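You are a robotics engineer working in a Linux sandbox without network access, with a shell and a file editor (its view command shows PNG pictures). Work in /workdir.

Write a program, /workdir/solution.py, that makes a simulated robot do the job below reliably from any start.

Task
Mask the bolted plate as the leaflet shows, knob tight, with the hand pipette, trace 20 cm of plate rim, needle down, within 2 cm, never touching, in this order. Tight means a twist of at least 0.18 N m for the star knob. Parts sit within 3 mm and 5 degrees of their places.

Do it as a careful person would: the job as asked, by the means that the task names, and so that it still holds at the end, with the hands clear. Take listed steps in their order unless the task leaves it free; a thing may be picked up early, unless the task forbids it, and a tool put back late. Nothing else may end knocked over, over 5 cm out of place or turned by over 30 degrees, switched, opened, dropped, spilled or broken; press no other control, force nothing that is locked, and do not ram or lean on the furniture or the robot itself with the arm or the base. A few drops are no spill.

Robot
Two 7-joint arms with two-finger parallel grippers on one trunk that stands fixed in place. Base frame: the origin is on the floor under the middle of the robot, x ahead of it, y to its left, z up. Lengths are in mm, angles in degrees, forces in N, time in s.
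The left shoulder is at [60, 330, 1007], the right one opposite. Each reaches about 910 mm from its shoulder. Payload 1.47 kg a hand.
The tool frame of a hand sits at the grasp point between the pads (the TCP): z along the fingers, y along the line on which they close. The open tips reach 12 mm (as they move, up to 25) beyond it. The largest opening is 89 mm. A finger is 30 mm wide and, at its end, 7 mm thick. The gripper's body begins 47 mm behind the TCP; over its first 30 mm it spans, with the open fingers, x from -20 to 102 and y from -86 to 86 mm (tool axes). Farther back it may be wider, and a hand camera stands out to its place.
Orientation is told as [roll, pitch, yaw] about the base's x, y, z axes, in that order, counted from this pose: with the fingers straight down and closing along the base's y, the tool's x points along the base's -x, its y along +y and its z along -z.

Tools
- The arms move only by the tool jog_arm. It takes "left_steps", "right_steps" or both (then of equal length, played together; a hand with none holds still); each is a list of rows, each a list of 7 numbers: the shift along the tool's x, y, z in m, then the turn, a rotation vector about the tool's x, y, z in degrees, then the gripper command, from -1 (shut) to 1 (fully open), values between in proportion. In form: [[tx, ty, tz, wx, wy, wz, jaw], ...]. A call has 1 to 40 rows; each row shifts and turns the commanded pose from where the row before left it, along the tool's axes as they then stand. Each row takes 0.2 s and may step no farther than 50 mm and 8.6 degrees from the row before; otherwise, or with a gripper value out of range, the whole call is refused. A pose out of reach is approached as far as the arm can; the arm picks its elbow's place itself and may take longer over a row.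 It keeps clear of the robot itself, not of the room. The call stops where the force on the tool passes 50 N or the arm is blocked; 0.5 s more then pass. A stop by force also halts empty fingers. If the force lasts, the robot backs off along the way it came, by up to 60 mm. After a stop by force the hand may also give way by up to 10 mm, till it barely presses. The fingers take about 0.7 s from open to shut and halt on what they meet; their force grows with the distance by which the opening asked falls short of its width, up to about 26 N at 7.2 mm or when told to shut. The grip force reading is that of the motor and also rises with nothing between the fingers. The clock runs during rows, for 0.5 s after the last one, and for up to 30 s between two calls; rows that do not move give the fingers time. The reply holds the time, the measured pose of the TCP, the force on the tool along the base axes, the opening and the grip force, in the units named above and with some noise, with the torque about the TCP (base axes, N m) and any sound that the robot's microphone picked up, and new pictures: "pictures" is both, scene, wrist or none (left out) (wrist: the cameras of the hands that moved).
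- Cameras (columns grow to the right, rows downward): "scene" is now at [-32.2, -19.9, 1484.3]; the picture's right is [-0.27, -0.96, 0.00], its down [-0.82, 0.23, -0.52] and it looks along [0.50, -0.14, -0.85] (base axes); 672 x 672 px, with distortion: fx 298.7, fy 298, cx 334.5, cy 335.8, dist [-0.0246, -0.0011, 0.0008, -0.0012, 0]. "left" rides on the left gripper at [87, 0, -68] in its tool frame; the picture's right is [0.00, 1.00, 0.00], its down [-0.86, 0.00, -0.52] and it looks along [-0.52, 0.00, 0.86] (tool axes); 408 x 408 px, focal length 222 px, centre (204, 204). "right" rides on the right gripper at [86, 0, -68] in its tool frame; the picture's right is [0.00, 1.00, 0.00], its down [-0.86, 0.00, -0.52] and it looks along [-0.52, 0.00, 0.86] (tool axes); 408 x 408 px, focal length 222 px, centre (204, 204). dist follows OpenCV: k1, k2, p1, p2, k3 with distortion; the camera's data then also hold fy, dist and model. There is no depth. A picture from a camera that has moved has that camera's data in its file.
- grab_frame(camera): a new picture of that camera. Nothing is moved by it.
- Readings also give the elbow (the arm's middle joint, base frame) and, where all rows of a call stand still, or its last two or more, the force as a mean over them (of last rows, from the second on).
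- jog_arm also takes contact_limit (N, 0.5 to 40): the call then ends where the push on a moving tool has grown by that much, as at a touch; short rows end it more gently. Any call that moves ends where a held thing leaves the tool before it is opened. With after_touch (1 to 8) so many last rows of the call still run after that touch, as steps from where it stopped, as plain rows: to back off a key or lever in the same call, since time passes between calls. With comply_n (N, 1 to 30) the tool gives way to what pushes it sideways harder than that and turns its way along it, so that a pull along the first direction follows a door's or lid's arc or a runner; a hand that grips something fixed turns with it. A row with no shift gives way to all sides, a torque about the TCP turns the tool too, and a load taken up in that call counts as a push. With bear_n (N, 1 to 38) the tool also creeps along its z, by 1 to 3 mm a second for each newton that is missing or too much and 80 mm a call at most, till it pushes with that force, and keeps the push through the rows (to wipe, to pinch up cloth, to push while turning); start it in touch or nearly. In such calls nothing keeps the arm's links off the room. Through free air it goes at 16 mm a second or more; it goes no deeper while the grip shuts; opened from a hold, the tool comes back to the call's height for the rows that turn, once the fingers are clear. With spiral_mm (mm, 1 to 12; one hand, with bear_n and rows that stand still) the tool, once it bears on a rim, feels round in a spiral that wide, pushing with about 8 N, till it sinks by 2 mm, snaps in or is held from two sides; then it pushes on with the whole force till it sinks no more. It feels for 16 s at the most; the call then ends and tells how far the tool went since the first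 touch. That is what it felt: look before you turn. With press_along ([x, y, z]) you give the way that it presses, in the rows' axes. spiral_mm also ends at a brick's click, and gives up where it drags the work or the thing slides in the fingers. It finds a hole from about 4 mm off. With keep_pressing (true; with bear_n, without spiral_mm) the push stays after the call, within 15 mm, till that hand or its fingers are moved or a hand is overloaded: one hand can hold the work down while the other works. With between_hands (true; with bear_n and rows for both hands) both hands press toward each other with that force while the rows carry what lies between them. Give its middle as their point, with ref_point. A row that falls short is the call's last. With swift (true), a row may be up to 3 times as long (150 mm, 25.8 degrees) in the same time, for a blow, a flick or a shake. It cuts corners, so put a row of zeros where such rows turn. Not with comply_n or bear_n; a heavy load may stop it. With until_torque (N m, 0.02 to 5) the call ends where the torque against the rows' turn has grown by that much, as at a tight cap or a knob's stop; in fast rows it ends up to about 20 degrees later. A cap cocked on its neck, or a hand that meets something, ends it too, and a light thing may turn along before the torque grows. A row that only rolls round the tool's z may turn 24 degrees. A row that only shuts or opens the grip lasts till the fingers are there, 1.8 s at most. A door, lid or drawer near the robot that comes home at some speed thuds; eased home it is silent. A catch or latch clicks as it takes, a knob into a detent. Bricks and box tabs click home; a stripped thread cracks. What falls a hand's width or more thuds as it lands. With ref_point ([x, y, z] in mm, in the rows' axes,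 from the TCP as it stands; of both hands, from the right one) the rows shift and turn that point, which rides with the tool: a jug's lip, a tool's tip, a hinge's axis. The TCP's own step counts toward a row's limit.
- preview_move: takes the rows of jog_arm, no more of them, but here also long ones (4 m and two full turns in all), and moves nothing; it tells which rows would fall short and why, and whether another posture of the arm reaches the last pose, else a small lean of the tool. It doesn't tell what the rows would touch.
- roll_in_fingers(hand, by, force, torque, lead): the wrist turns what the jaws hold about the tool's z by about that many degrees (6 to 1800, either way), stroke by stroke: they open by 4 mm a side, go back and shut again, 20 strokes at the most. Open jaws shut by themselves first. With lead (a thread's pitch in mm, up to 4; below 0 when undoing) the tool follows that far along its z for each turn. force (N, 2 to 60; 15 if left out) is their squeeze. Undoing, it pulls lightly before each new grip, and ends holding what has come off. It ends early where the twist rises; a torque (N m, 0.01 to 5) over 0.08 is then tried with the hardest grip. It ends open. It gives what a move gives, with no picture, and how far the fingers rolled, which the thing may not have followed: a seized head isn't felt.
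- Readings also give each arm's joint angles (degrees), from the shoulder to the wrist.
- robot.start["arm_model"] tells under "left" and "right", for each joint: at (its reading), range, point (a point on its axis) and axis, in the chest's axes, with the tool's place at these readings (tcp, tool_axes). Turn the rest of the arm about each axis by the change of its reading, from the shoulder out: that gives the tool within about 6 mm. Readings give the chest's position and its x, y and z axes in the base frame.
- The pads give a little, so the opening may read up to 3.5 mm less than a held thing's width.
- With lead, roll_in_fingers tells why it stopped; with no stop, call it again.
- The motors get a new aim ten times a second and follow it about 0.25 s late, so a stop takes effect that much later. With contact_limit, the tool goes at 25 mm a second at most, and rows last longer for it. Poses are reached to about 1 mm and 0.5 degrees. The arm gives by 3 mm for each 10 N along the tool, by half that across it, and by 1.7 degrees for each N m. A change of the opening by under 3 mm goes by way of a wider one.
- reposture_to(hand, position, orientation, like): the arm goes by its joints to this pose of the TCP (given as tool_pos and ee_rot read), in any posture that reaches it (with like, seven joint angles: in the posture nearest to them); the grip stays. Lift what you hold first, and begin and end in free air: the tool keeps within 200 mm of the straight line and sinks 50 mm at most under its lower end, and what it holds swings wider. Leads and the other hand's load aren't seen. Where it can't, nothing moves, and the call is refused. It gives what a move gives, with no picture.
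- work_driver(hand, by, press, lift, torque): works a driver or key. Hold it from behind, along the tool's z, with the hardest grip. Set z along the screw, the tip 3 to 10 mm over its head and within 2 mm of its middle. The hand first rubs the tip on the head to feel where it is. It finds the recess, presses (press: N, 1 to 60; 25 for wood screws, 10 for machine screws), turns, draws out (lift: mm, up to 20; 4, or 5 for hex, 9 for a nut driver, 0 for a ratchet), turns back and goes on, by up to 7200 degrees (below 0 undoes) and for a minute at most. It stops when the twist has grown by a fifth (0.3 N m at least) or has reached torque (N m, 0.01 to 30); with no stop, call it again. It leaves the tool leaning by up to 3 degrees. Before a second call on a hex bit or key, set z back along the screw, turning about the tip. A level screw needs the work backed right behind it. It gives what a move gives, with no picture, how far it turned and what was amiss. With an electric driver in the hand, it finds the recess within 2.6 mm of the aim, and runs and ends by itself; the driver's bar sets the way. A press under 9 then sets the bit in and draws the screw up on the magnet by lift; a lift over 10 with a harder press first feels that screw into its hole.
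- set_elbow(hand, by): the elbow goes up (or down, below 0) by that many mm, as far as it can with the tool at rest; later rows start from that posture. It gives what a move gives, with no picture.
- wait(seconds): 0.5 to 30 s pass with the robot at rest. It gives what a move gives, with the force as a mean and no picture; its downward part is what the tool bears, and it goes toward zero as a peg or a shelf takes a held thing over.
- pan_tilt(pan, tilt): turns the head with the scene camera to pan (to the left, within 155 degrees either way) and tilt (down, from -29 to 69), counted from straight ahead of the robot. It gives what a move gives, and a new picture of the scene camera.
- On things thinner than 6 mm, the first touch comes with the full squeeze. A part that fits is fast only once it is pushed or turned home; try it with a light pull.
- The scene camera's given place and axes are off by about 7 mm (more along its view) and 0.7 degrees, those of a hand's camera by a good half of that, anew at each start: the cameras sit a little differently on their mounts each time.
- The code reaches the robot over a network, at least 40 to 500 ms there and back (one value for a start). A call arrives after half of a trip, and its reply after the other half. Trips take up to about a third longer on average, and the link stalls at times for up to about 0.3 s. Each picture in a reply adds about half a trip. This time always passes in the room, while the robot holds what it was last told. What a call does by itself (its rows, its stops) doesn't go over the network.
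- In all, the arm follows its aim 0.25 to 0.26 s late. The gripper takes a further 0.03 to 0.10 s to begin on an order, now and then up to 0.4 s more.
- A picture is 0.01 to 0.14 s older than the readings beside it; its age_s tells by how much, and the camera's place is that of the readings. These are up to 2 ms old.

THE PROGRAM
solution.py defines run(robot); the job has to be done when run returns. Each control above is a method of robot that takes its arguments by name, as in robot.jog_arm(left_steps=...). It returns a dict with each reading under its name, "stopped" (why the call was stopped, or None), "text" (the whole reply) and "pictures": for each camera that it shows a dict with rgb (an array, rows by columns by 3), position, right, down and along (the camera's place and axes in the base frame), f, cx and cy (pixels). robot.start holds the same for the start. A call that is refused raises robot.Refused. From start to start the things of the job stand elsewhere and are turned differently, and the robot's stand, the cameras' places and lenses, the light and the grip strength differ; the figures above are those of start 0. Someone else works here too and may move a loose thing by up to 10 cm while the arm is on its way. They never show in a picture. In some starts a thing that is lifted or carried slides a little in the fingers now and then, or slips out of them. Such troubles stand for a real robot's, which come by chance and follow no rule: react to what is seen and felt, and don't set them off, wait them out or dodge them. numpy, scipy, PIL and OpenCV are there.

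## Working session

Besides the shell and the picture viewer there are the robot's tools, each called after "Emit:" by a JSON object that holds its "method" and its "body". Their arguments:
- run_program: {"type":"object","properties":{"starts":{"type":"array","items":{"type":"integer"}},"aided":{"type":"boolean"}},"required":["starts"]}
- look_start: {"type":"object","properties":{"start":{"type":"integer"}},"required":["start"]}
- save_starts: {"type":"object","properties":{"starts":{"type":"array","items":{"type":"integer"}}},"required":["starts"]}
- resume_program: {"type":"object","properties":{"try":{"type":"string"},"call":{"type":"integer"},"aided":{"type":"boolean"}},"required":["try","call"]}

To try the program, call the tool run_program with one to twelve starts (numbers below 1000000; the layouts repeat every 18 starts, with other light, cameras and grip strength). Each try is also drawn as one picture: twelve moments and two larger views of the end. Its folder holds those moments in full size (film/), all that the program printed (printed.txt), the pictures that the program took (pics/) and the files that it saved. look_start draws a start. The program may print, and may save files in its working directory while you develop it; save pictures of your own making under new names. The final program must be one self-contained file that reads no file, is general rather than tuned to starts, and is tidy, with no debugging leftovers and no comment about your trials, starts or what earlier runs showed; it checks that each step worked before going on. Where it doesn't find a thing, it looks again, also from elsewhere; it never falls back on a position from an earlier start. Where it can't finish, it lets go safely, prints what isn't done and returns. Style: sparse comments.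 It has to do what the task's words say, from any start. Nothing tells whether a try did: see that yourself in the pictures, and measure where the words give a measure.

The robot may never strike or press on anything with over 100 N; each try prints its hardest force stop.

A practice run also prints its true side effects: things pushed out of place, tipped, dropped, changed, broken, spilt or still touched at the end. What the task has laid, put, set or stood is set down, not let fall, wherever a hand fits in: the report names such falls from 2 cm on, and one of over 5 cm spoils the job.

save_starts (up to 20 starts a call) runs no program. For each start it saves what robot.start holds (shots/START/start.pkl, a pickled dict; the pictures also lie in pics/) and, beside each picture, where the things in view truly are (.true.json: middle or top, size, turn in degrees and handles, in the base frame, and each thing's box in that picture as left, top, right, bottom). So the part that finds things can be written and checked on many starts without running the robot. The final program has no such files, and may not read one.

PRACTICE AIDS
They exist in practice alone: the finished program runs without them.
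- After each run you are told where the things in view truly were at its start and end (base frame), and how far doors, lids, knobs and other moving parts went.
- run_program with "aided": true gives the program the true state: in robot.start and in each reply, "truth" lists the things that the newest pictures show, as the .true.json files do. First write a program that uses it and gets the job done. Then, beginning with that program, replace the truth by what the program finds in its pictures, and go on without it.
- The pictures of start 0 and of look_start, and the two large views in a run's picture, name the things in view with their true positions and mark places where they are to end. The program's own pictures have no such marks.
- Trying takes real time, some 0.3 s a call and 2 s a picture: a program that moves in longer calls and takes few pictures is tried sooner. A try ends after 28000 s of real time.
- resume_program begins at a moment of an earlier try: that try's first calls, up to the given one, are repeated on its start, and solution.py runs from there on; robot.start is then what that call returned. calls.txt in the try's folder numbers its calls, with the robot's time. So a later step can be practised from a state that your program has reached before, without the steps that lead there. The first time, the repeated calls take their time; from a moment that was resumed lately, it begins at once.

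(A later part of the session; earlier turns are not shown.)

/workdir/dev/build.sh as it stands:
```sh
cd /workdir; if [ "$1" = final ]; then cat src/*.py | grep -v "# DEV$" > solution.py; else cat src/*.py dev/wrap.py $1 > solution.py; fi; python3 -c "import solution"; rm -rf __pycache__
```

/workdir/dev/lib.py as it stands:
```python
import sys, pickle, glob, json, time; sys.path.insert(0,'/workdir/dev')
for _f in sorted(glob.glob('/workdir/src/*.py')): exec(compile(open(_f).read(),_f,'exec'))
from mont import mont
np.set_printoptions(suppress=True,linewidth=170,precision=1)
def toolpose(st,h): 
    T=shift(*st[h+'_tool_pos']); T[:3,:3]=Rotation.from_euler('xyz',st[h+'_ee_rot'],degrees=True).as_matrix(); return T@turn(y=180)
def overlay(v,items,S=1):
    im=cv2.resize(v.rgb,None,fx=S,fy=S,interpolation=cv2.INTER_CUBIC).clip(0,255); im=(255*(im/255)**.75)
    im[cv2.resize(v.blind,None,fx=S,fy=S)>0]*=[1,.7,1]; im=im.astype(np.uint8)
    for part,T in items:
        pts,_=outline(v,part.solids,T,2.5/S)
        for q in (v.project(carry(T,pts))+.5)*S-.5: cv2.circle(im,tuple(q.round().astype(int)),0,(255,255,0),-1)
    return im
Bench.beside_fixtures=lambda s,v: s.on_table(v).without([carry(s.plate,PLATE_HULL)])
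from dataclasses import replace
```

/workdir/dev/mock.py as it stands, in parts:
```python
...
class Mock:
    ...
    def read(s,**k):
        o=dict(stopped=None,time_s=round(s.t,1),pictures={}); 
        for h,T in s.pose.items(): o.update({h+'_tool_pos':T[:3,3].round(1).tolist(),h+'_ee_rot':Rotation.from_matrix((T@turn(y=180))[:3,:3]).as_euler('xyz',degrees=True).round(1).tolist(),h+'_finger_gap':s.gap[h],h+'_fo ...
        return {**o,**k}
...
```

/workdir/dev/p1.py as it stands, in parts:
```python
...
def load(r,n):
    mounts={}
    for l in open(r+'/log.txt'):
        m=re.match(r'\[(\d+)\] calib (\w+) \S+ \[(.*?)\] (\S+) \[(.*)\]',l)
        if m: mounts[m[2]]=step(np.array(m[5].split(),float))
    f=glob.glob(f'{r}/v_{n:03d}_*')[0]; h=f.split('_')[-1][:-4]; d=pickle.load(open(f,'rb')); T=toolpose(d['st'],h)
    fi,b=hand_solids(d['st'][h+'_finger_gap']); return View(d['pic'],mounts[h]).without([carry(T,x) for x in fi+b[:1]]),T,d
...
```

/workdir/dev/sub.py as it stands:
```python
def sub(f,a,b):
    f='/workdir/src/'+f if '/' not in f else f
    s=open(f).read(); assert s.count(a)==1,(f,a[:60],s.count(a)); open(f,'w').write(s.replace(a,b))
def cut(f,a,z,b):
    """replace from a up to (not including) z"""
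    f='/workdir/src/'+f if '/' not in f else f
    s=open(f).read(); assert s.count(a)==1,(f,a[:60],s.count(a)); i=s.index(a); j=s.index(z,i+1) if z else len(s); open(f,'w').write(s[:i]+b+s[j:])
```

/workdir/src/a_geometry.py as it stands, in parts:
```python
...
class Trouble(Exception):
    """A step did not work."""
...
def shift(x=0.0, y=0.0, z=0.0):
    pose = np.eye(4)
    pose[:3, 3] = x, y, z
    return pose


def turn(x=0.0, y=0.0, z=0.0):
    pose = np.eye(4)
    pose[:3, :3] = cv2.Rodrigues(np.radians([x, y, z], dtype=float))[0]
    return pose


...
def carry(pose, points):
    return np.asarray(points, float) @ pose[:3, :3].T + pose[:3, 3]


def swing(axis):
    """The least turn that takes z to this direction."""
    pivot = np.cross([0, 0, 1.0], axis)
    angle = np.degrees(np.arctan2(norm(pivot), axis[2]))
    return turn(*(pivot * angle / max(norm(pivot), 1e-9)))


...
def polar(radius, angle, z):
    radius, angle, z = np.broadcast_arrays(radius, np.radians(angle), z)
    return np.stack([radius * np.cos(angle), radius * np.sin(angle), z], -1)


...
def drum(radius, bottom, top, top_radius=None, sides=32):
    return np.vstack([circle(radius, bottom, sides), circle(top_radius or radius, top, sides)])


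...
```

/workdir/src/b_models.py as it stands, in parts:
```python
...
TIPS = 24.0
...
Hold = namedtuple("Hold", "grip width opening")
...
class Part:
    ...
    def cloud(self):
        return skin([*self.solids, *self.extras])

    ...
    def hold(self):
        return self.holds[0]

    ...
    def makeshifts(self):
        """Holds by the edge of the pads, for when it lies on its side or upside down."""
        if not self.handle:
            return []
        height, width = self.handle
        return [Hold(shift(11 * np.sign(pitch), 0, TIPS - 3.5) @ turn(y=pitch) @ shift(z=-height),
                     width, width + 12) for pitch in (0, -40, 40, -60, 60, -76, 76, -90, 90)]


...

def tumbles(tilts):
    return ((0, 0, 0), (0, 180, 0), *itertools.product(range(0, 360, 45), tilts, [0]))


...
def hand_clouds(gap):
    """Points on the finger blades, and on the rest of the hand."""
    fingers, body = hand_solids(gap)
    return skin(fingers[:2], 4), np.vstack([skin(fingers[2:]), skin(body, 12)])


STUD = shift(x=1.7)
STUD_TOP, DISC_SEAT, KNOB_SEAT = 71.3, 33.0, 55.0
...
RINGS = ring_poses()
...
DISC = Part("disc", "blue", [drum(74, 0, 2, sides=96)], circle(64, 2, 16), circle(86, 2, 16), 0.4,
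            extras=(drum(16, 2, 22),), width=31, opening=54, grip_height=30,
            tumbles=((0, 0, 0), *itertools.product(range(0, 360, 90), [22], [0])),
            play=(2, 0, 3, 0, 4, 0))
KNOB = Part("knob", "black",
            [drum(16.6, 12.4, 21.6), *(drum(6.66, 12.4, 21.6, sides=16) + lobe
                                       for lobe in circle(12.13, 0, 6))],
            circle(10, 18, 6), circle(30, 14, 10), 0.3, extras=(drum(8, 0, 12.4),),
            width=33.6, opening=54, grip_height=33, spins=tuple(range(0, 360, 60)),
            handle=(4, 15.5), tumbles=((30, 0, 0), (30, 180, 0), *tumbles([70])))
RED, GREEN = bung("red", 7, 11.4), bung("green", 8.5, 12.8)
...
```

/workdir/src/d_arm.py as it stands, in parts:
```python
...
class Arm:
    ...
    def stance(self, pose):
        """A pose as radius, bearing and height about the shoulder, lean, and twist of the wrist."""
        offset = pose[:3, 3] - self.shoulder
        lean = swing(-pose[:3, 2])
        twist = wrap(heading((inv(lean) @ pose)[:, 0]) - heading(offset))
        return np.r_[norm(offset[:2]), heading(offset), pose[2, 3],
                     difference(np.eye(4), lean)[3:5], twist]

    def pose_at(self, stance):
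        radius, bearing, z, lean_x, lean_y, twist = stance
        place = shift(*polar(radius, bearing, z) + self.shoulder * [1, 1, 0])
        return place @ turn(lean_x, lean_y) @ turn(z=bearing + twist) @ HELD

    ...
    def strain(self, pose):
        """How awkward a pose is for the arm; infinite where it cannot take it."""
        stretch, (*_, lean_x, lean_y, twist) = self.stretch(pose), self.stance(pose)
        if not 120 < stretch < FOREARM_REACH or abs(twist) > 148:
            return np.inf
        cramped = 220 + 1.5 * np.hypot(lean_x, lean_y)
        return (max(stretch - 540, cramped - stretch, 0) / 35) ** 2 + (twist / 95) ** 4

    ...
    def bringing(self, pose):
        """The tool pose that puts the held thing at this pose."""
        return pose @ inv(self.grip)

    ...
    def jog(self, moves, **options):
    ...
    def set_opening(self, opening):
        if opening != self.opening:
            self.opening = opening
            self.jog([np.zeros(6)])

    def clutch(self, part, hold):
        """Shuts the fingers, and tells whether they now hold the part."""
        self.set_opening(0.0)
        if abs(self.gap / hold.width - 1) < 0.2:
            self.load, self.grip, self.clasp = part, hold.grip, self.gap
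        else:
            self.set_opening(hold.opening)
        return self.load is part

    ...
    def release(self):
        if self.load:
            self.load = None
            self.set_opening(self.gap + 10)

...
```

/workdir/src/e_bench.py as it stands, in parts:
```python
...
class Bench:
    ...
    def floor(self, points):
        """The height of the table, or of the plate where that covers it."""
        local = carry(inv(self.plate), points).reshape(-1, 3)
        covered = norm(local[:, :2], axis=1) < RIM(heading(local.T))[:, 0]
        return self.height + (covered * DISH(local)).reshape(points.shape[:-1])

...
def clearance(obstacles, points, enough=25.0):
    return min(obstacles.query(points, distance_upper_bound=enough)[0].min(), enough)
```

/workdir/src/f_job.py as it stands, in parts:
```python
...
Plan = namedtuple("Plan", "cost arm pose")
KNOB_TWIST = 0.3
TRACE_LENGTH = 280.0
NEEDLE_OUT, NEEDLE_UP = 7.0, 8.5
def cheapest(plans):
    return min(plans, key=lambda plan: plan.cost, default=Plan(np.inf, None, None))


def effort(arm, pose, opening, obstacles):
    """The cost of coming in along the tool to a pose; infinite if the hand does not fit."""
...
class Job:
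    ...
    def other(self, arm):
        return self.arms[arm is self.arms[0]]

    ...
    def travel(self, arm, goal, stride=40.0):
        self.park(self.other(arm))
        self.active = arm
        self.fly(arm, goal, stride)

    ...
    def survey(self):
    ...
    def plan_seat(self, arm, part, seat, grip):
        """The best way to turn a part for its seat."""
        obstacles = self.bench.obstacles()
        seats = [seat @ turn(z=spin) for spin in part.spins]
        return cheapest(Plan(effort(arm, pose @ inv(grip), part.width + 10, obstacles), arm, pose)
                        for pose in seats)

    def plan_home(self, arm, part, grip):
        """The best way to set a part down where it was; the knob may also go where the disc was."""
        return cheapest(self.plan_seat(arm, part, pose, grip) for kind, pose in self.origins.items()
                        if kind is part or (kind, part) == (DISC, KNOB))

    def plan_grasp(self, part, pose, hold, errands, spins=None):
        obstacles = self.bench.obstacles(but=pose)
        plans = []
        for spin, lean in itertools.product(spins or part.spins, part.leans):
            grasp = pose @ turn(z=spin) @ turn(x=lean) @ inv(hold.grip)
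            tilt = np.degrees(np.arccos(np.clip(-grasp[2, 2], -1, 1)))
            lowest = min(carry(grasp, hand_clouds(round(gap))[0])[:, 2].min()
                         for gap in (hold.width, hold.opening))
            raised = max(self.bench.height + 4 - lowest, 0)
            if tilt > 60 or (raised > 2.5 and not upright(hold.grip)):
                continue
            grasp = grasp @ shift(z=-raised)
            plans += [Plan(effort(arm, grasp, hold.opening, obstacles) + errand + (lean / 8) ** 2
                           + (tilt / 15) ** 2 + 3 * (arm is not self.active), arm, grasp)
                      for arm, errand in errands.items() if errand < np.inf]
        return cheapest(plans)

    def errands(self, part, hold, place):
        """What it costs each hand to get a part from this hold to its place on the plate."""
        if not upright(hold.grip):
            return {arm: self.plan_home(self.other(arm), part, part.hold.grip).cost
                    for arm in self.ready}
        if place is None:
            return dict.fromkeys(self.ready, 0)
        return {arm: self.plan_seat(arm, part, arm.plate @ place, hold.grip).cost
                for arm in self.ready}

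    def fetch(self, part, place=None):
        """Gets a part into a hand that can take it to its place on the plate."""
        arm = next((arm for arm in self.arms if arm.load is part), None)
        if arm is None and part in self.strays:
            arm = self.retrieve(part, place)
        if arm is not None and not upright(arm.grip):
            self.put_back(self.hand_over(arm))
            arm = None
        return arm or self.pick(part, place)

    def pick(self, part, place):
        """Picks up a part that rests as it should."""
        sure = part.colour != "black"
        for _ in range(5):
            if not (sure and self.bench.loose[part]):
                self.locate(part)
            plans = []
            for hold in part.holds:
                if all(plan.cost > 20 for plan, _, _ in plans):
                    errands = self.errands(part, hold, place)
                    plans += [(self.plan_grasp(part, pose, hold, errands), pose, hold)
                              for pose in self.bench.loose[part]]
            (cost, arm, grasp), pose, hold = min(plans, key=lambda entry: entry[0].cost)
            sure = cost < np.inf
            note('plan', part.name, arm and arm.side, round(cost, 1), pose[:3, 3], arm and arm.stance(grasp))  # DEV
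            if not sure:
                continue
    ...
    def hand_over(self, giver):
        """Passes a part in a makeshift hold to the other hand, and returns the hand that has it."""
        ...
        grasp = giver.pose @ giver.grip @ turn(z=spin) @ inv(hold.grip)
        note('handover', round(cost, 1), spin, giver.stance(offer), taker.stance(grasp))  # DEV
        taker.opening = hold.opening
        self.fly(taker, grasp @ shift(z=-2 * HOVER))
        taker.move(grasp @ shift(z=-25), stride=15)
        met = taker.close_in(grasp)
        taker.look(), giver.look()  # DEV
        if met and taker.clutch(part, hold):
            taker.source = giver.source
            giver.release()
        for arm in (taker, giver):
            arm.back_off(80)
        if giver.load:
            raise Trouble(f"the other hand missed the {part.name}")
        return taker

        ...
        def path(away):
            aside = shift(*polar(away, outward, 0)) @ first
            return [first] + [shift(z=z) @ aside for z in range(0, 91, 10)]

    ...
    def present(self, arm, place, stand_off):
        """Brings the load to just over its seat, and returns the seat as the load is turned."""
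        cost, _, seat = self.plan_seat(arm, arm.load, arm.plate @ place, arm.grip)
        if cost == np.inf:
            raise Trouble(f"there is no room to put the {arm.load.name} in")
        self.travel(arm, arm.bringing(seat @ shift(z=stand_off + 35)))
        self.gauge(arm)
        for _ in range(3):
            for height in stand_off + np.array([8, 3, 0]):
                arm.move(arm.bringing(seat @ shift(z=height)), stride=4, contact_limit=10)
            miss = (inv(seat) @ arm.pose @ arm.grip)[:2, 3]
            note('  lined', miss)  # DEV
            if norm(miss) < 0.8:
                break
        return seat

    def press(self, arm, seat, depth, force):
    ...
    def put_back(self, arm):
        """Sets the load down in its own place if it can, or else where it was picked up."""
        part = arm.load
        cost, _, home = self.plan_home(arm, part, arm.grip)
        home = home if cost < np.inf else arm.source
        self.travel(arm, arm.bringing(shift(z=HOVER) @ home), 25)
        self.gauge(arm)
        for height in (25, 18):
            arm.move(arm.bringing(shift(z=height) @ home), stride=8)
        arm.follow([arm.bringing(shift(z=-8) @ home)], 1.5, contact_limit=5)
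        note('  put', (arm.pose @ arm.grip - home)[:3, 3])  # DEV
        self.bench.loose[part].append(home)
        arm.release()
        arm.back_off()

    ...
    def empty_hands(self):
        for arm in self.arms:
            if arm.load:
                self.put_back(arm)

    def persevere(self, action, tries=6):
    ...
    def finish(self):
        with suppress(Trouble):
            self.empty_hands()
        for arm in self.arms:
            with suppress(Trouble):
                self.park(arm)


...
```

```bash
cd /workdir && cp -r src dev/src_before_endwise && cat > /tmp/p.py <<'EOF'
import sys; sys.path.insert(0,'/workdir/dev')
from sub import *
cut('b_models.py','''        """Holds by the edge of the pads, for when''','''def tumbles(tilts)''','''        """Holds by the edge of the pads or from end to end, for when it has fallen over."""
        if not self.handle:
            return []
        (height, width), length = self.handle, np.ptp(self.cloud[:, 2])
        grips = [(shift(11 * np.sign(pitch)) @ turn(y=pitch) @ shift(z=-height), width)
                 for pitch in (0, -40, 40, -60, 60, -76, 76, -90, 90)]
        grips += [(shift(-7) @ turn(x=roll) @ inv(self.middle), length) for roll in (90, -90)]
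        return [Hold(shift(z=TIPS - 3.5) @ grip @ turn(z=spin), span, span + 12)
                for grip, span in grips for spin in range(0, self.spins[1], 30)]


def upright(grip):
    return grip[2, 2] < -0.7


def endwise(grip):
    return abs(grip[1, 2]) > 0.7


''')
sub('b_models.py','extras=(drum(8, 0, 12.4),)','extras=(drum(9.5, 0, 12.4),)')
sub('b_models.py','handle=(4, 15.5)','handle=(4, 18.5)')
sub('d_arm.py','''        """Shuts the fingers, and tells whether they now hold the part."""
''','''        """Shuts the fingers, lightly at first, and tells whether they now hold the part."""
        self.set_opening(hold.width - 1)
''')
sub('f_job.py','''        if not upright(hold.grip):
            return {arm: self.plan_home(''','''        if endwise(hold.grip):
            return dict.fromkeys(self.ready, DETOUR)
        if not upright(hold.grip):
            return {arm: self.plan_home(''')
sub('f_job.py','''KNOB_TWIST = 0.3
''','''DETOUR = 20.0
KNOB_TWIST = 0.3
''')
sub('f_job.py','''plan.cost > 20 for''','''plan.cost > DETOUR for''')
cut('f_job.py','''        arm = next((arm for arm in self.arms if arm.load is part), None)''','''    def pick(self''','''        for _ in range(3):
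            arm = next((arm for arm in self.arms if arm.load is part), None)
            arm = arm or (self.retrieve if part in self.strays else self.pick)(part, place)
            if upright(arm.grip):
                return arm
            self.put_back(arm if endwise(arm.grip) else self.hand_over(arm))
        raise Trouble(f"the {part.name} could not be set upright")

''')
sub('f_job.py','''    def plan_grasp(self''','''    def plan_aside(self, arm):
        """The best way to lay the load, as it lay before, where the disc or the knob was."""
        obstacles = self.bench.obstacles()
        lowest = carry(arm.source, arm.load.cloud)[:, 2].min()
        lying = shift(*-arm.source[:2, 3], -lowest) @ arm.source
        poses = [shift(*origin[:3, 3]) @ turn(z=yaw) @ lying for yaw in range(0, 360, 45)
                 for kind, origin in self.origins.items() if kind in (DISC, KNOB)]
        return cheapest(Plan(effort(arm, arm.bringing(pose), arm.gap + 10, obstacles), arm, pose)
                        for pose in poses)

    def plan_grasp(self''')
sub('f_job.py','''        """Sets the load down in its own place if it can, or else where it was picked up."""
        part = arm.load
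        cost, _, home = self.plan_home(arm, part, arm.grip)
''','''        """Sets the load down, in its own place if it can."""
        part, proper = arm.load, upright(arm.grip)
        cost, _, home = self.plan_home(arm, part, arm.grip) if proper else self.plan_aside(arm)
''')
sub('f_job.py','''        self.bench.loose[part].append(home)
        arm.release()
''','''        if proper:
            self.bench.loose[part].append(home)
        else:
            self.strays[part] = home[:3, 3]
        arm.release()
''')
EOF
python3 /tmp/p.py; bash dev/build.sh; cat > dev/m3.py <<'EOF'
import os; os.environ['OMP_NUM_THREADS']=os.environ['OPENBLAS_NUM_THREADS']='1'
exec(open('/workdir/dev/lib.py').read())
def note(*a): pass
class R: start=pickle.load(open('/workdir/shots/14/start.pkl','rb'))
job=Job(R()); B=job.bench; B.plate=shift(413.8,-149.4,739.4)
for a in job.arms: a.plate=B.plate
B.fitted=[(DISC,B.plate@STUD@shift(z=DISC_SEAT)),(KNOB,B.plate@STUD@shift(z=KNOB_SEAT)),(RED,B.plate@RINGS[0])]
job.origins={DISC:shift(520,200,739.4),KNOB:shift(400,-570,739.4),GREEN:shift(320,200,755.4),RED:shift(320,250,755.4)}
cases=[(GREEN,[450.1,-163.3,788.8],[-68.6,51.8,51.2]),(GREEN,[382.9,-127.4,789.9],[-69.1,-68.2,-24.]),(RED,[441,-67.7,780.4],[-73,-62.7,27.4]),(GREEN,[382.3-49.5,-288.7+150,784.8],[-.8,-95.8,-28.7]),(GREEN,[446.7,-72.1,782.7],[87.4,48.2,-5.6]),(GREEN,[363,-124.4,790.2],[-14.4,95.8,-25])]
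for a in range(0,360,60): cases.append((GREEN,np.r_[polar(29.5,a,786.)+[415.5,-149.4,0]],np.r_[polar(97,a+90,-24)]))
for part,p,ax in cases:
    pose=shift(*p)@swing(np.array(ax)/norm(ax)); t=time.time()
    plans=[(job.plan_grasp(part,pose,h,job.errands(part,h,RINGS[5])),h) for h in part.holds+part.makeshifts]
    (c,arm,g),h=min(plans,key=lambda e:e[0].cost)
    print(part.name,np.round(p),np.array([p.cost for p,_ in plans]),arm and arm.side,round(time.time()-t,1),end=' ')
    if c<np.inf:
        arm.load,arm.grip,arm.source=part,h.grip,pose; arm.rig.readings[arm.side+'_finger_gap']=h.width
        pl=job.plan_aside(arm); print('aside',round(pl.cost,1),pl.pose[:3,3]); arm.load=None
    else: print()
EOF
python3 dev/m3.py
```

```text
green bung [ 450. -163.  789.] [inf inf inf inf inf inf inf inf inf inf inf inf inf inf] left 11.0 
green bung [ 383. -127.  790.] [ inf  inf  inf  inf  inf  inf  inf  inf  inf  inf  inf  inf 25.9 26.8] right 9.3 aside inf [520.  200.  752.3]
red bung [441. -68. 780.] [inf inf inf inf inf inf inf inf inf inf inf inf inf inf] None 7.0 
green bung [ 333. -139.  785.] [ inf  inf  inf  inf  inf  inf  inf  inf  8.5 11.2 13.8 19.   inf  inf] right 7.8 aside inf [520.  200.  753.2]
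green bung [447. -72. 783.] [ inf  inf  inf  inf  inf  inf  inf  inf 11.9  6.1  8.9  3.2 27.8  inf] right 7.7 aside inf [520. 200. 752.]
green bung [ 363. -124.  790.] [ inf  inf  inf  inf  inf  inf  inf  inf  8.1  5.1  6.9  4.3 23.3 30.5] right 7.3 aside inf [520.  200.  752.4]
green bung [ 445. -149.  786.] [ inf  inf  inf  inf  inf  inf  inf  inf  inf  inf  inf  inf 26.5  inf] right 7.1 aside 0.0 [ 400.  -570.   751.8]
green bung [ 430. -124.  786.] [ inf  inf  inf  inf  inf  inf  inf  inf  inf  inf  inf  inf 26.4  inf] right 7.4 aside 0.0 [520.  200.  752.4]
green bung [ 401. -124.  786.] [ inf  inf  inf  inf  inf  inf  inf  inf  inf  inf  inf  inf 27.9 33.5] right 7.2 aside inf [520.  200.  752.4]
green bung [ 386. -149.  786.] [ inf  inf  inf  inf  inf  inf  inf  inf  inf  inf  inf  inf 36.6  inf] left 7.3 aside inf [520.  200.  752.3]
green bung [ 401. -175.  786.] [ inf  inf  inf  inf  inf  inf  inf  inf  inf  inf  inf  inf 36.4  inf] right 7.7 aside inf [520.  200.  752.4]
green bung [ 430. -175.  786.] [ inf  inf  inf  inf  inf  inf  inf  inf  inf  inf  inf  inf 27.6  inf] right 6.7 aside inf [520.  200.  752.4]
```

```bash
cd /workdir && sed -i 's/arm.load,arm.grip,arm.source=part,h.grip,pose;/arm.load,arm.grip,arm.source=part,h.grip,g@h.grip;/' dev/m3.py && cat > /tmp/d.py <<'EOF'
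src=open('/workdir/dev/m3.py').read().split('for part,p,ax in cases:')[0]
exec(src)
for part,p,ax in cases[:1]+cases[2:3]:
  pose=shift(*p)@swing(np.array(ax)/norm(ax)); ob=B.obstacles()
  print(p,'low over floor',(carry(pose,part.cloud)[:,2]-B.floor(carry(pose,part.cloud))).min())
  for k,h in enumerate(part.makeshifts):
    best=[]
    for spin in part.spins:
        g=pose@turn(z=spin)@inv(h.grip); tilt=np.degrees(np.arccos(-g[2,2]))
        if tilt>60: continue
        cl=hand_clouds(round(h.opening))
        P=carry(g,cl[0]); d=ob.query(P)[0]
        best.append((round(min(clearance(ob,carry(g@shift(z=-b),cl[0])) for b in (0,20,45)),1),round(min(clearance(ob,carry(g@shift(z=-b),cl[1])) for b in (0,20,45)),1),round(tilt),P[d.argmin()].round(),[round(a.strain(g),1) for a in job.arms]))
    if best: print(' ',k,*max(best,key=lambda b:b[0]))
EOF
python3 /tmp/d.py
```

```text
[450.1, -163.3, 788.8] low over floor 8.390447202314363
  5 0.8 0.9 50 [ 453. -187.  770.] [inf, np.float64(0.2)]
  6 1.0 1.0 45 [ 480. -150.  773.] [inf, np.float64(2.8)]
  7 1.0 0.5 38 [ 452. -190.  769.] [inf, np.float64(0.2)]
  8 0.9 16.4 32 [ 477. -158.  771.] [inf, np.float64(2.9)]
  9 1.1 21.7 38 [ 418. -152.  811.] [inf, np.float64(0.0)]
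  10 0.8 0.8 47 [ 427. -142.  815.] [inf, np.float64(5.0)]
[441, -67.7, 780.4] low over floor 0.08313713939230638
  3 0.5 0.4 50 [468. -70. 771.] [np.float64(0.6), np.float64(3.2)]
  4 0.6 0.7 46 [439. -29. 779.] [np.float64(1.0), inf]
  5 0.8 2.0 39 [443. -40. 774.] [np.float64(5.5), np.float64(0.2)]
  6 0.6 0.7 50 [455. -94. 769.] [inf, inf]
  7 0.7 1.3 25 [437. -27. 778.] [np.float64(0.7), np.float64(0.0)]
  8 1.0 10.9 25 [426. -44. 773.] [np.float64(0.9), inf]
  9 0.8 8.6 25 [442. -45. 774.] [inf, np.float64(1.1)]
  10 0.8 25.0 19 [456. -48. 774.] [np.float64(0.0), np.float64(0.6)]
```

```bash
cd /workdir && cat > /tmp/p.py <<'EOF'
import sys; sys.path.insert(0,'/workdir/dev')
from sub import *
sub('b_models.py','''        grips = [(shift(11 * np.sign(pitch)) @ turn(y=pitch) @ shift(z=-height), width)
                 for pitch in (0, -40, 40, -60, 60, -76, 76, -90, 90)]
        grips += [(shift(-7) @ turn(x=roll) @ inv(self.middle), length) for roll in (90, -90)]
''','''        grips = [(shift(z=-height), width)]
        for side in (1, -1):
            grips += [(shift(side * edge) @ turn(y=side * pitch) @ shift(z=-height), width)
                      for edge, pitch in ((11, 40), (11, 60), (11, 76), (11, 90), (6, 104), (6, 120))]
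            grips.append((shift(-7) @ turn(x=side * 90) @ inv(self.middle), length))
''')
sub('b_models.py','''def endwise(grip):
    return abs(grip[1, 2]) > 0.7
''','''def passable(grip):
    """Whether the top of a part held so is free for the other hand."""
    return abs(grip[1, 2]) < 0.7 and grip[2, 2] > -0.1
''')
sub('f_job.py','''        if endwise(hold.grip):
            return dict.fromkeys(self.ready, DETOUR)
        if not upright(hold.grip):
            return {arm: self.plan_home(self.other(arm), part, part.hold.grip).cost
                    for arm in self.ready}
        if place is None:
            return dict.fromkeys(self.ready, 0)
''','''        if passable(hold.grip):
            return {arm: self.plan_home(self.other(arm), part, part.hold.grip).cost
                    for arm in self.ready}
        if place is None or not upright(hold.grip):
            return dict.fromkeys(self.ready, 0 if upright(hold.grip) else DETOUR)
''')
sub('f_job.py','''arm if endwise(arm.grip) else self.hand_over(arm))''','''self.hand_over(arm) if passable(arm.grip) else arm)''')
EOF
python3 /tmp/p.py; bash dev/build.sh; python3 dev/m3.py
```

```text
green bung [ 450. -163.  789.] [ inf  inf  inf  inf  inf  inf  inf  inf 30.1 25.   inf  inf  inf  inf  inf 25.9 20.5  inf] right 9.2 aside 0.0 [ 400.  -570.   749.6]
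green bung [ 383. -127.  790.] [ inf  inf  inf  inf  inf  inf  inf  inf  inf  inf 25.9  inf  inf  inf  inf  inf  inf 26.8] right 7.4 aside 0.0 [ 400.  -570.   751.9]
red bung [441. -68. 780.] [ inf  inf  inf  inf  inf  inf  inf  inf  inf 30.9  inf  inf  inf  inf  inf  inf 26.2  inf] right 7.4 aside 0.0 [ 400.  -570.   749.7]
green bung [ 333. -139.  785.] [ inf  inf  inf  inf  inf  inf 11.2 19.   inf  inf  inf  inf  inf  8.5 13.8  inf  inf  inf] right 7.6 aside 0.0 [ 400.  -570.   753.3]
green bung [447. -72. 783.] [ inf  inf  inf  inf  inf  inf  6.1  3.2  inf  inf 27.8  inf  inf 11.9  8.9 31.8 37.   inf] right 7.6 aside 0.0 [ 400.  -570.   751.9]
green bung [ 363. -124.  790.] [ inf  inf  inf  inf  inf  inf  5.1  4.3 24.8  inf 23.3  inf  inf  8.1  6.9 27.4 33.9 30.5] right 7.8 aside 0.0 [ 400.  -570.   752.6]
green bung [ 445. -149.  786.] [ inf  inf  inf  inf  inf  inf  inf  inf  inf  inf 26.5  inf  inf  inf  inf  inf  inf  inf] right 8.1 aside 0.0 [ 400.  -570.   751.8]
green bung [ 430. -124.  786.] [ inf  inf  inf  inf  inf  inf  inf  inf  inf  inf 26.4  inf  inf  inf  inf  inf  inf  inf] right 7.2 aside 0.0 [ 400.  -570.   751.8]
green bung [ 401. -124.  786.] [ inf  inf  inf  inf  inf  inf  inf  inf  inf  inf 27.9  inf  inf  inf  inf  inf  inf 33.5] right 7.2 aside 0.0 [ 400.  -570.   751.8]
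green bung [ 386. -149.  786.] [ inf  inf  inf  inf  inf  inf  inf  inf  inf  inf 36.6  inf  inf  inf  inf  inf  inf  inf] left 7.8 aside 0.0 [520.  200.  751.8]
green bung [ 401. -175.  786.] [ inf  inf  inf  inf  inf  inf  inf  inf  inf  inf 36.4  inf  inf  inf  inf  inf  inf  inf] right 7.4 aside 0.0 [ 400.  -570.   751.8]
green bung [ 430. -175.  786.] [ inf  inf  inf  inf  inf  inf  inf  inf  inf  inf 27.6  inf  inf  inf  inf  inf  inf  inf] right 7.0 aside 0.0 [ 400.  -570.   751.8]
```

```bash
cd /workdir && cat > /tmp/p.py <<'EOF'
import sys; sys.path.insert(0,'/workdir/dev')
from sub import *
cut('f_job.py','''        if passable(hold.grip):
            return {arm: self.plan_home(''','''    def fetch(self''','''        def cost(arm):
            if passable(hold.grip):
                return self.plan_home(self.other(arm), part, part.hold.grip).cost
            if not upright(hold.grip):
                return DETOUR
            if place is None:
                return 0.0
            return self.plan_seat(arm, part, arm.plate @ place, hold.grip).cost

        return {arm: cost(arm) for arm in self.ready}

''')
sub('f_job.py','''        part, proper = arm.load, upright(arm.grip)
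        cost, _, home = self.plan_home(arm, part, arm.grip) if proper else self.plan_aside(arm)
        home = home if cost < np.inf else arm.source
''','''        part = arm.load
        plan = self.plan_home(arm, part, arm.grip)
        proper = plan.cost < np.inf and upright(arm.grip)
        cost, _, home = plan if proper else self.plan_aside(arm)
        if cost == np.inf:
            raise Trouble(f"there is no room to set the {part.name} down")
''')
sub('f_job.py','taker.source = giver.source','taker.source = np.eye(4)')
sub('b_models.py','''            grips += [(shift(side * edge) @ turn(y=side * pitch) @ shift(z=-height), width)
                      for edge, pitch in ((11, 40), (11, 60), (11, 76), (11, 90), (6, 104), (6, 120))]
''','''            for edge, pitch in ((11, 40), (11, 60), (11, 76), (11, 90), (6, 104), (6, 120)):
                grips.append((shift(side * edge) @ turn(y=side * pitch) @ shift(z=-height), width))
''')
EOF
python3 /tmp/p.py; cat > dev/x4.py <<'EOF'

def _run(robot):
    job = Job(robot); rng = np.random.default_rng(int(robot.start['left_tool_pos'][0] * 10))
    pending = {}
    lift = Job.lift
    def lift2(self, arm):
        lift(self, arm)
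        if arm.load in pending:
            part = arm.load; share, place = pending.pop(part); a = arm.pose
            goal = arm.plate @ place @ shift(z=80) @ inv(arm.grip)
            s0, s1 = arm.stance(a), arm.stance(goal); s = s0 + (s1 - s0) * share; s[3:] = s0[3:]
            s[2] = max(s0[2] + 15 + 40 * share, 880 * (share > .3)); job.travel(arm, arm.pose_at(s))
            arm.opening = min(arm.gap + 25, 89); arm.jog([[1, 0, 0, 0, 0, 0]] * 4); note('DROP', part.name, share, arm.pose[:3, 3])
            arm.set_opening(0.0)
    Job.lift = lift2
    def attempt(action, part=None, share=None, place=None):
        if share is not None: pending[part] = (share, place)
        try: job.persevere(action, 4); note('STEP OK', part and part.name)
        except Trouble as e:
            note('STEP FAILED', e); job.strays.clear()
            with suppress(Trouble): job.empty_hands()
    job.survey()
    attempt(job.fit_disc, DISC)
    attempt(job.fit_knob, KNOB, rng.choice([.02, .15, .5, .8]), STUD @ shift(z=KNOB_SEAT))
    for n, share in ((0, rng.uniform(.55, .95)), (1, rng.uniform(.3, .95)), (5, rng.uniform(.55, .95))):
        part = RED if n < 5 else GREEN
        attempt(partial(job.fit_bung, part, RINGS[n]), part, share, RINGS[n])
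    job.finish()
EOF
bash dev/build.sh dev/x4.py
```

```text
(no output)
```

Emit:
{"method": "run_program", "body": {"starts": [311,312,313,314,315,316], "aided": true}}

```text
start 311: the program ran to its end; ended at 1146 s after 310 calls; force stops 0; side effects: none; picture: runs/022_start311/film.png
truly, at the start (base frame, mm): masking disc middle [571.0, 217.0, 751.0], turned -57.0 degrees; star knob middle [351.0, -603.0, 752.0], turned -98.0 degrees; masking bung middle [245.0, 201.0, 762.0], turned -88.0 degrees; masking bung middle [247.0, 153.0, 762.0], turned -88.0 degrees; masking bung middle [249.0, 105.0, 762.0], turned -88.0 degrees; masking bung middle [293.0, 203.0, 762.0], turned -88.0 degrees; masking bung middle [295.0, 155.0, 762.0], turned -88.0 degrees; masking bung middle [297.0, 107.0, 762.0], turned -88.0 degrees; masking bung middle [341.0, 205.0, 762.0], turned -88.0 degrees; masking bung middle [343.0, 157.0, 762.0], turned -88.0 degrees; masking bung middle [345.0, 109.0, 762.0], turned -88.0 degrees; hand pipette middle [348.0, -462.0, 757.0], turned -73.0 degrees; bolted seat plate middle [413.0, -150.0, 791.0], turned -90.0 degrees; plug rack middle [295.0, 155.0, 748.0], turned -88.0 degrees; leaflet middle [746.0, -168.0, 873.0], turned -93.0 degrees
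truly, at the end (base frame, mm): masking disc middle [415.0, -150.0, 784.0], turned -73.0 degrees; star knob middle [355.0, -524.0, 757.0], turned -49.0 degrees; masking bung middle [515.0, -98.0, 790.0], turned 81.0 degrees; masking bung middle [524.0, -150.0, 790.0], turned -169.0 degrees; masking bung middle [247.0, 105.0, 762.0], turned -88.0 degrees; masking bung middle [293.0, 203.0, 762.0], turned -88.0 degrees; masking bung middle [294.0, 155.0, 762.0], turned -88.0 degrees; masking bung middle [295.0, 107.0, 762.0], turned -88.0 degrees; masking bung middle [541.0, -53.0, 810.0], turned -114.0 degrees; masking bung middle [342.0, 156.0, 762.0], turned -88.0 degrees; masking bung middle [343.0, 108.0, 762.0], turned -88.0 degrees; hand pipette middle [348.0, -462.0, 757.0], turned -73.0 degrees; bolted seat plate middle [413.0, -150.0, 791.0], turned -90.0 degrees
Trying again: the knob slipped out of the fingers.
Trying again: the knob could not be picked up again.
Trying again: the knob could not be picked up again.
Trying again: the red bung slipped out of the fingers.
Trying again: the red bung slipped out of the fingers.
Trying again: the green bung slipped out of the fingers.
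cpu 488 sim 1145.5 pics 82

start 312: the program ran to its end; ended at 1377 s after 370 calls; force stops 0; side effects: none; picture: runs/022_start312/film.png
truly, at the start (base frame, mm): masking disc middle [489.0, 162.0, 751.0], turned -102.0 degrees; star knob middle [245.0, -436.0, 752.0], turned -70.0 degrees; masking bung middle [251.0, 233.0, 762.0], turned -88.0 degrees; masking bung middle [253.0, 185.0, 762.0], turned -88.0 degrees; masking bung middle [254.0, 137.0, 762.0], turned -88.0 degrees; masking bung middle [299.0, 235.0, 762.0], turned -88.0 degrees; masking bung middle [300.0, 187.0, 762.0], turned -88.0 degrees; masking bung middle [302.0, 139.0, 762.0], turned -88.0 degrees; masking bung middle [347.0, 237.0, 762.0], turned -88.0 degrees; masking bung middle [348.0, 189.0, 762.0], turned -88.0 degrees; masking bung middle [350.0, 141.0, 762.0], turned -88.0 degrees; hand pipette middle [469.0, -443.0, 757.0], turned -114.0 degrees; bolted seat plate middle [413.0, -150.0, 791.0], turned -90.0 degrees; plug rack middle [300.0, 187.0, 748.0], turned -88.0 degrees; leaflet middle [725.0, -33.0, 873.0], turned -100.0 degrees
truly, at the end (base frame, mm): masking disc middle [416.0, -150.0, 784.0], turned -129.0 degrees; star knob middle [415.0, -150.0, 807.0], turned -118.0 degrees; masking bung middle [524.0, -150.0, 790.0], turned -161.0 degrees; masking bung middle [515.0, -98.0, 790.0], turned -149.0 degrees; masking bung middle [254.0, 137.0, 762.0], turned -89.0 degrees; masking bung middle [300.0, 234.0, 762.0], turned -88.0 degrees; masking bung middle [301.0, 186.0, 762.0], turned -88.0 degrees; masking bung middle [302.0, 138.0, 762.0], turned -88.0 degrees; masking bung middle [347.0, 236.0, 762.0], turned -88.0 degrees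; masking bung middle [541.0, -53.0, 810.0], turned -19.0 degrees; masking bung middle [350.0, 140.0, 762.0], turned -88.0 degrees; hand pipette middle [469.0, -443.0, 757.0], turned -114.0 degrees; bolted seat plate middle [413.0, -150.0, 791.0], turned -90.0 degrees
Trying again: the knob slipped out of the fingers.
Trying again: the red bung slipped out of the fingers.
Trying again: the red bung could not be picked up again.
Trying again: the red bung slipped out of the fingers.
Trying again: the red bung could not be picked up again.
Trying again: the green bung slipped out of the fingers.
cpu 524 sim 1376.7 pics 95

start 313: the program ran to its end; ended at 1537 s after 418 calls; force stops 0; side effects: none; picture: runs/022_start313/film.png
truly, at the start (base frame, mm): masking disc middle [493.0, 226.0, 751.0], turned -77.0 degrees; star knob middle [416.0, -575.0, 752.0], turned -106.0 degrees; masking bung middle [251.0, 247.0, 762.0], turned -84.0 degrees; masking bung middle [256.0, 199.0, 762.0], turned -84.0 degrees; masking bung middle [261.0, 152.0, 762.0], turned -84.0 degrees; masking bung middle [299.0, 252.0, 762.0], turned -84.0 degrees; masking bung middle [304.0, 204.0, 762.0], turned -84.0 degrees; masking bung middle [308.0, 156.0, 762.0], turned -84.0 degrees; masking bung middle [347.0, 257.0, 762.0], turned -84.0 degrees; masking bung middle [351.0, 209.0, 762.0], turned -84.0 degrees; masking bung middle [356.0, 161.0, 762.0], turned -84.0 degrees; hand pipette middle [459.0, -509.0, 757.0], turned -85.0 degrees; bolted seat plate middle [413.0, -150.0, 791.0], turned -90.0 degrees; leaflet middle [735.0, 4.0, 873.0], turned -84.0 degrees; plug rack middle [304.0, 204.0, 748.0], turned -84.0 degrees
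truly, at the end (base frame, mm): masking disc middle [415.0, -150.0, 784.0], turned -92.0 degrees; star knob middle [415.0, -150.0, 807.0], turned -57.0 degrees; masking bung middle [524.0, -150.0, 790.0], turned -173.0 degrees; masking bung middle [515.0, -98.0, 790.0], turned -47.0 degrees; masking bung middle [260.0, 152.0, 762.0], turned -84.0 degrees; masking bung middle [298.0, 252.0, 762.0], turned -84.0 degrees; masking bung middle [304.0, 204.0, 762.0], turned -124.0 degrees; masking bung middle [541.0, -53.0, 810.0], turned -120.0 degrees; masking bung middle [346.0, 256.0, 762.0], turned -84.0 degrees; masking bung middle [351.0, 209.0, 762.0], turned -84.0 degrees; masking bung middle [355.0, 161.0, 762.0], turned -84.0 degrees; hand pipette middle [459.0, -509.0, 757.0], turned -85.0 degrees; bolted seat plate middle [413.0, -150.0, 791.0], turned -90.0 degrees
Trying again: the knob slipped out of the fingers.
Trying again: the knob did not run home.
Trying again: the knob was not found.
Trying again: the red bung slipped out of the fingers.
Trying again: the red bung slipped out of the fingers.
Trying again: the green bung slipped out of the fingers.
cpu 579 sim 1536.5 pics 101

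start 314: the program ran to its end; ended at 1651 s after 415 calls; force stops 0; side effects: none; picture: runs/022_start314/film.png
truly, at the start (base frame, mm): masking disc middle [538.0, 194.0, 751.0], turned -92.0 degrees; star knob middle [278.0, -440.0, 752.0], turned -89.0 degrees; masking bung middle [257.0, 253.0, 762.0], turned -96.0 degrees; masking bung middle [253.0, 206.0, 762.0], turned -96.0 degrees; masking bung middle [248.0, 158.0, 762.0], turned -96.0 degrees; masking bung middle [305.0, 249.0, 762.0], turned -96.0 degrees; masking bung middle [300.0, 201.0, 762.0], turned -96.0 degrees; masking bung middle [296.0, 153.0, 762.0], turned -96.0 degrees; masking bung middle [353.0, 244.0, 762.0], turned -96.0 degrees; masking bung middle [348.0, 196.0, 762.0], turned -96.0 degrees; masking bung middle [343.0, 148.0, 762.0], turned -96.0 degrees; hand pipette middle [473.0, -489.0, 757.0], turned -91.0 degrees; bolted seat plate middle [413.0, -150.0, 791.0], turned -90.0 degrees; plug rack middle [300.0, 201.0, 748.0], turned -96.0 degrees; leaflet middle [755.0, -148.0, 873.0], turned -97.0 degrees
truly, at the end (base frame, mm): masking disc middle [415.0, -150.0, 784.0], turned -107.0 degrees; star knob middle [364.0, -239.0, 783.0], turned -36.0 degrees; masking bung middle [258.0, 251.0, 762.0], turned -95.0 degrees; masking bung middle [524.0, -150.0, 790.0], turned -46.0 degrees; masking bung middle [515.0, -98.0, 790.0], turned 174.0 degrees; masking bung middle [306.0, 246.0, 762.0], turned -95.0 degrees; masking bung middle [301.0, 198.0, 762.0], turned -151.0 degrees; masking bung middle [541.0, -53.0, 810.0], turned -52.0 degrees; masking bung middle [354.0, 242.0, 762.0], turned -95.0 degrees; masking bung middle [350.0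, 194.0, 762.0], turned -115.0 degrees; masking bung middle [345.0, 146.0, 762.0], turned -95.0 degrees; hand pipette middle [473.0, -489.0, 757.0], turned -91.0 degrees; bolted seat plate middle [413.0, -150.0, 791.0], turned -90.0 degrees
Trying again: the knob slipped out of the fingers.
Trying again: the knob could not be picked up again.
Trying again: the knob was not found again.
Trying again: the red bung slipped out of the fingers.
Trying again: the red bung slipped out of the fingers.
Trying again: the green bung slipped out of the fingers.
cpu 806 sim 1651.2 pics 123

start 315: the program ran to its end; ended at 1274 s after 330 calls; force stops 0; side effects: none; picture: runs/022_start315/film.png
truly, at the start (base frame, mm): masking disc middle [525.0, 232.0, 751.0], turned -61.0 degrees; star knob middle [331.0, -487.0, 752.0], turned -68.0 degrees; masking bung middle [271.0, 289.0, 762.0], turned -84.0 degrees; masking bung middle [276.0, 241.0, 762.0], turned -84.0 degrees; masking bung middle [281.0, 194.0, 762.0], turned -84.0 degrees; masking bung middle [319.0, 294.0, 762.0], turned -84.0 degrees; masking bung middle [324.0, 247.0, 762.0], turned -84.0 degrees; masking bung middle [329.0, 199.0, 762.0], turned -84.0 degrees; masking bung middle [366.0, 300.0, 762.0], turned -84.0 degrees; masking bung middle [372.0, 252.0, 762.0], turned -84.0 degrees; masking bung middle [377.0, 204.0, 762.0], turned -84.0 degrees; hand pipette middle [487.0, -480.0, 757.0], turned -114.0 degrees; bolted seat plate middle [413.0, -150.0, 791.0], turned -90.0 degrees; plug rack middle [324.0, 247.0, 748.0], turned -84.0 degrees; leaflet middle [664.0, -111.0, 873.0], turned -102.0 degrees
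truly, at the end (base frame, mm): masking disc middle [415.0, -150.0, 784.0], turned -74.0 degrees; star knob middle [415.0, -150.0, 807.0], turned 63.0 degrees; masking bung middle [270.0, 289.0, 762.0], turned -84.0 degrees; masking bung middle [407.0, -65.0, 780.0], turned 112.0 degrees; masking bung middle [524.0, -150.0, 790.0], turned -140.0 degrees; masking bung middle [317.0, 294.0, 762.0], turned -84.0 degrees; masking bung middle [322.0, 246.0, 762.0], turned -84.0 degrees; masking bung middle [541.0, -53.0, 810.0], turned 70.0 degrees; masking bung middle [365.0, 299.0, 762.0], turned -84.0 degrees; masking bung middle [370.0, 251.0, 762.0], turned -84.0 degrees; masking bung middle [375.0, 204.0, 762.0], turned -84.0 degrees; hand pipette middle [487.0, -480.0, 757.0], turned -114.0 degrees; bolted seat plate middle [413.0, -150.0, 791.0], turned -90.0 degrees
Trying again: the knob slipped out of the fingers.
Trying again: the knob could not be picked up again.
Trying again: the red bung slipped out of the fingers.
Trying again: the red bung slipped out of the fingers.
Trying again: the red bung could not be picked up again.
Trying again: the red bung could not be picked up again.
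Trying again: the green bung slipped out of the fingers.
cpu 531 sim 1274.1 pics 87

start 316: the program ran to its end; ended at 1648 s after 423 calls; force stops 0; side effects: none; picture: runs/022_start316/film.png
truly, at the start (base frame, mm): masking disc middle [516.0, 213.0, 751.0], turned -100.0 degrees; star knob middle [383.0, -547.0, 752.0], turned -103.0 degrees; masking bung middle [283.0, 300.0, 762.0], turned -101.0 degrees; masking bung middle [274.0, 252.0, 762.0], turned -101.0 degrees; masking bung middle [266.0, 205.0, 762.0], turned -101.0 degrees; masking bung middle [330.0, 291.0, 762.0], turned -101.0 degrees; masking bung middle [322.0, 244.0, 762.0], turned -101.0 degrees; masking bung middle [313.0, 197.0, 762.0], turned -101.0 degrees; masking bung middle [378.0, 282.0, 762.0], turned -101.0 degrees; masking bung middle [369.0, 235.0, 762.0], turned -101.0 degrees; masking bung middle [360.0, 188.0, 762.0], turned -101.0 degrees; hand pipette middle [340.0, -478.0, 757.0], turned -97.0 degrees; bolted seat plate middle [413.0, -150.0, 791.0], turned -90.0 degrees; leaflet middle [746.0, -127.0, 873.0], turned -94.0 degrees; plug rack middle [322.0, 244.0, 748.0], turned -101.0 degrees
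truly, at the end (base frame, mm): masking disc middle [415.0, -149.0, 784.0], turned -114.0 degrees; star knob middle [415.0, -150.0, 807.0], turned -175.0 degrees; masking bung middle [283.0, 298.0, 762.0], turned -100.0 degrees; masking bung middle [515.0, -98.0, 790.0], turned -74.0 degrees; masking bung middle [524.0, -150.0, 790.0], turned -158.0 degrees; masking bung middle [330.0, 289.0, 762.0], turned -100.0 degrees; masking bung middle [322.0, 242.0, 762.0], turned 135.0 degrees; masking bung middle [541.0, -53.0, 810.0], turned 115.0 degrees; masking bung middle [377.0, 281.0, 762.0], turned -100.0 degrees; masking bung middle [369.0, 233.0, 762.0], turned -100.0 degrees; masking bung middle [360.0, 186.0, 762.0], turned -100.0 degrees; hand pipette middle [340.0, -478.0, 757.0], turned -97.0 degrees; bolted seat plate middle [413.0, -150.0, 791.0], turned -90.0 degrees
Trying again: the knob slipped out of the fingers.
Trying again: the knob could not be picked up again.
Trying again: the knob could not be picked up again.
Trying again: the red bung slipped out of the fingers.
Trying again: the red bung slipped out of the fingers.
Trying again: the green bung slipped out of the fingers.
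Trying again: the green bung could not be picked up again.
cpu 635 sim 1648.1 pics 111
```

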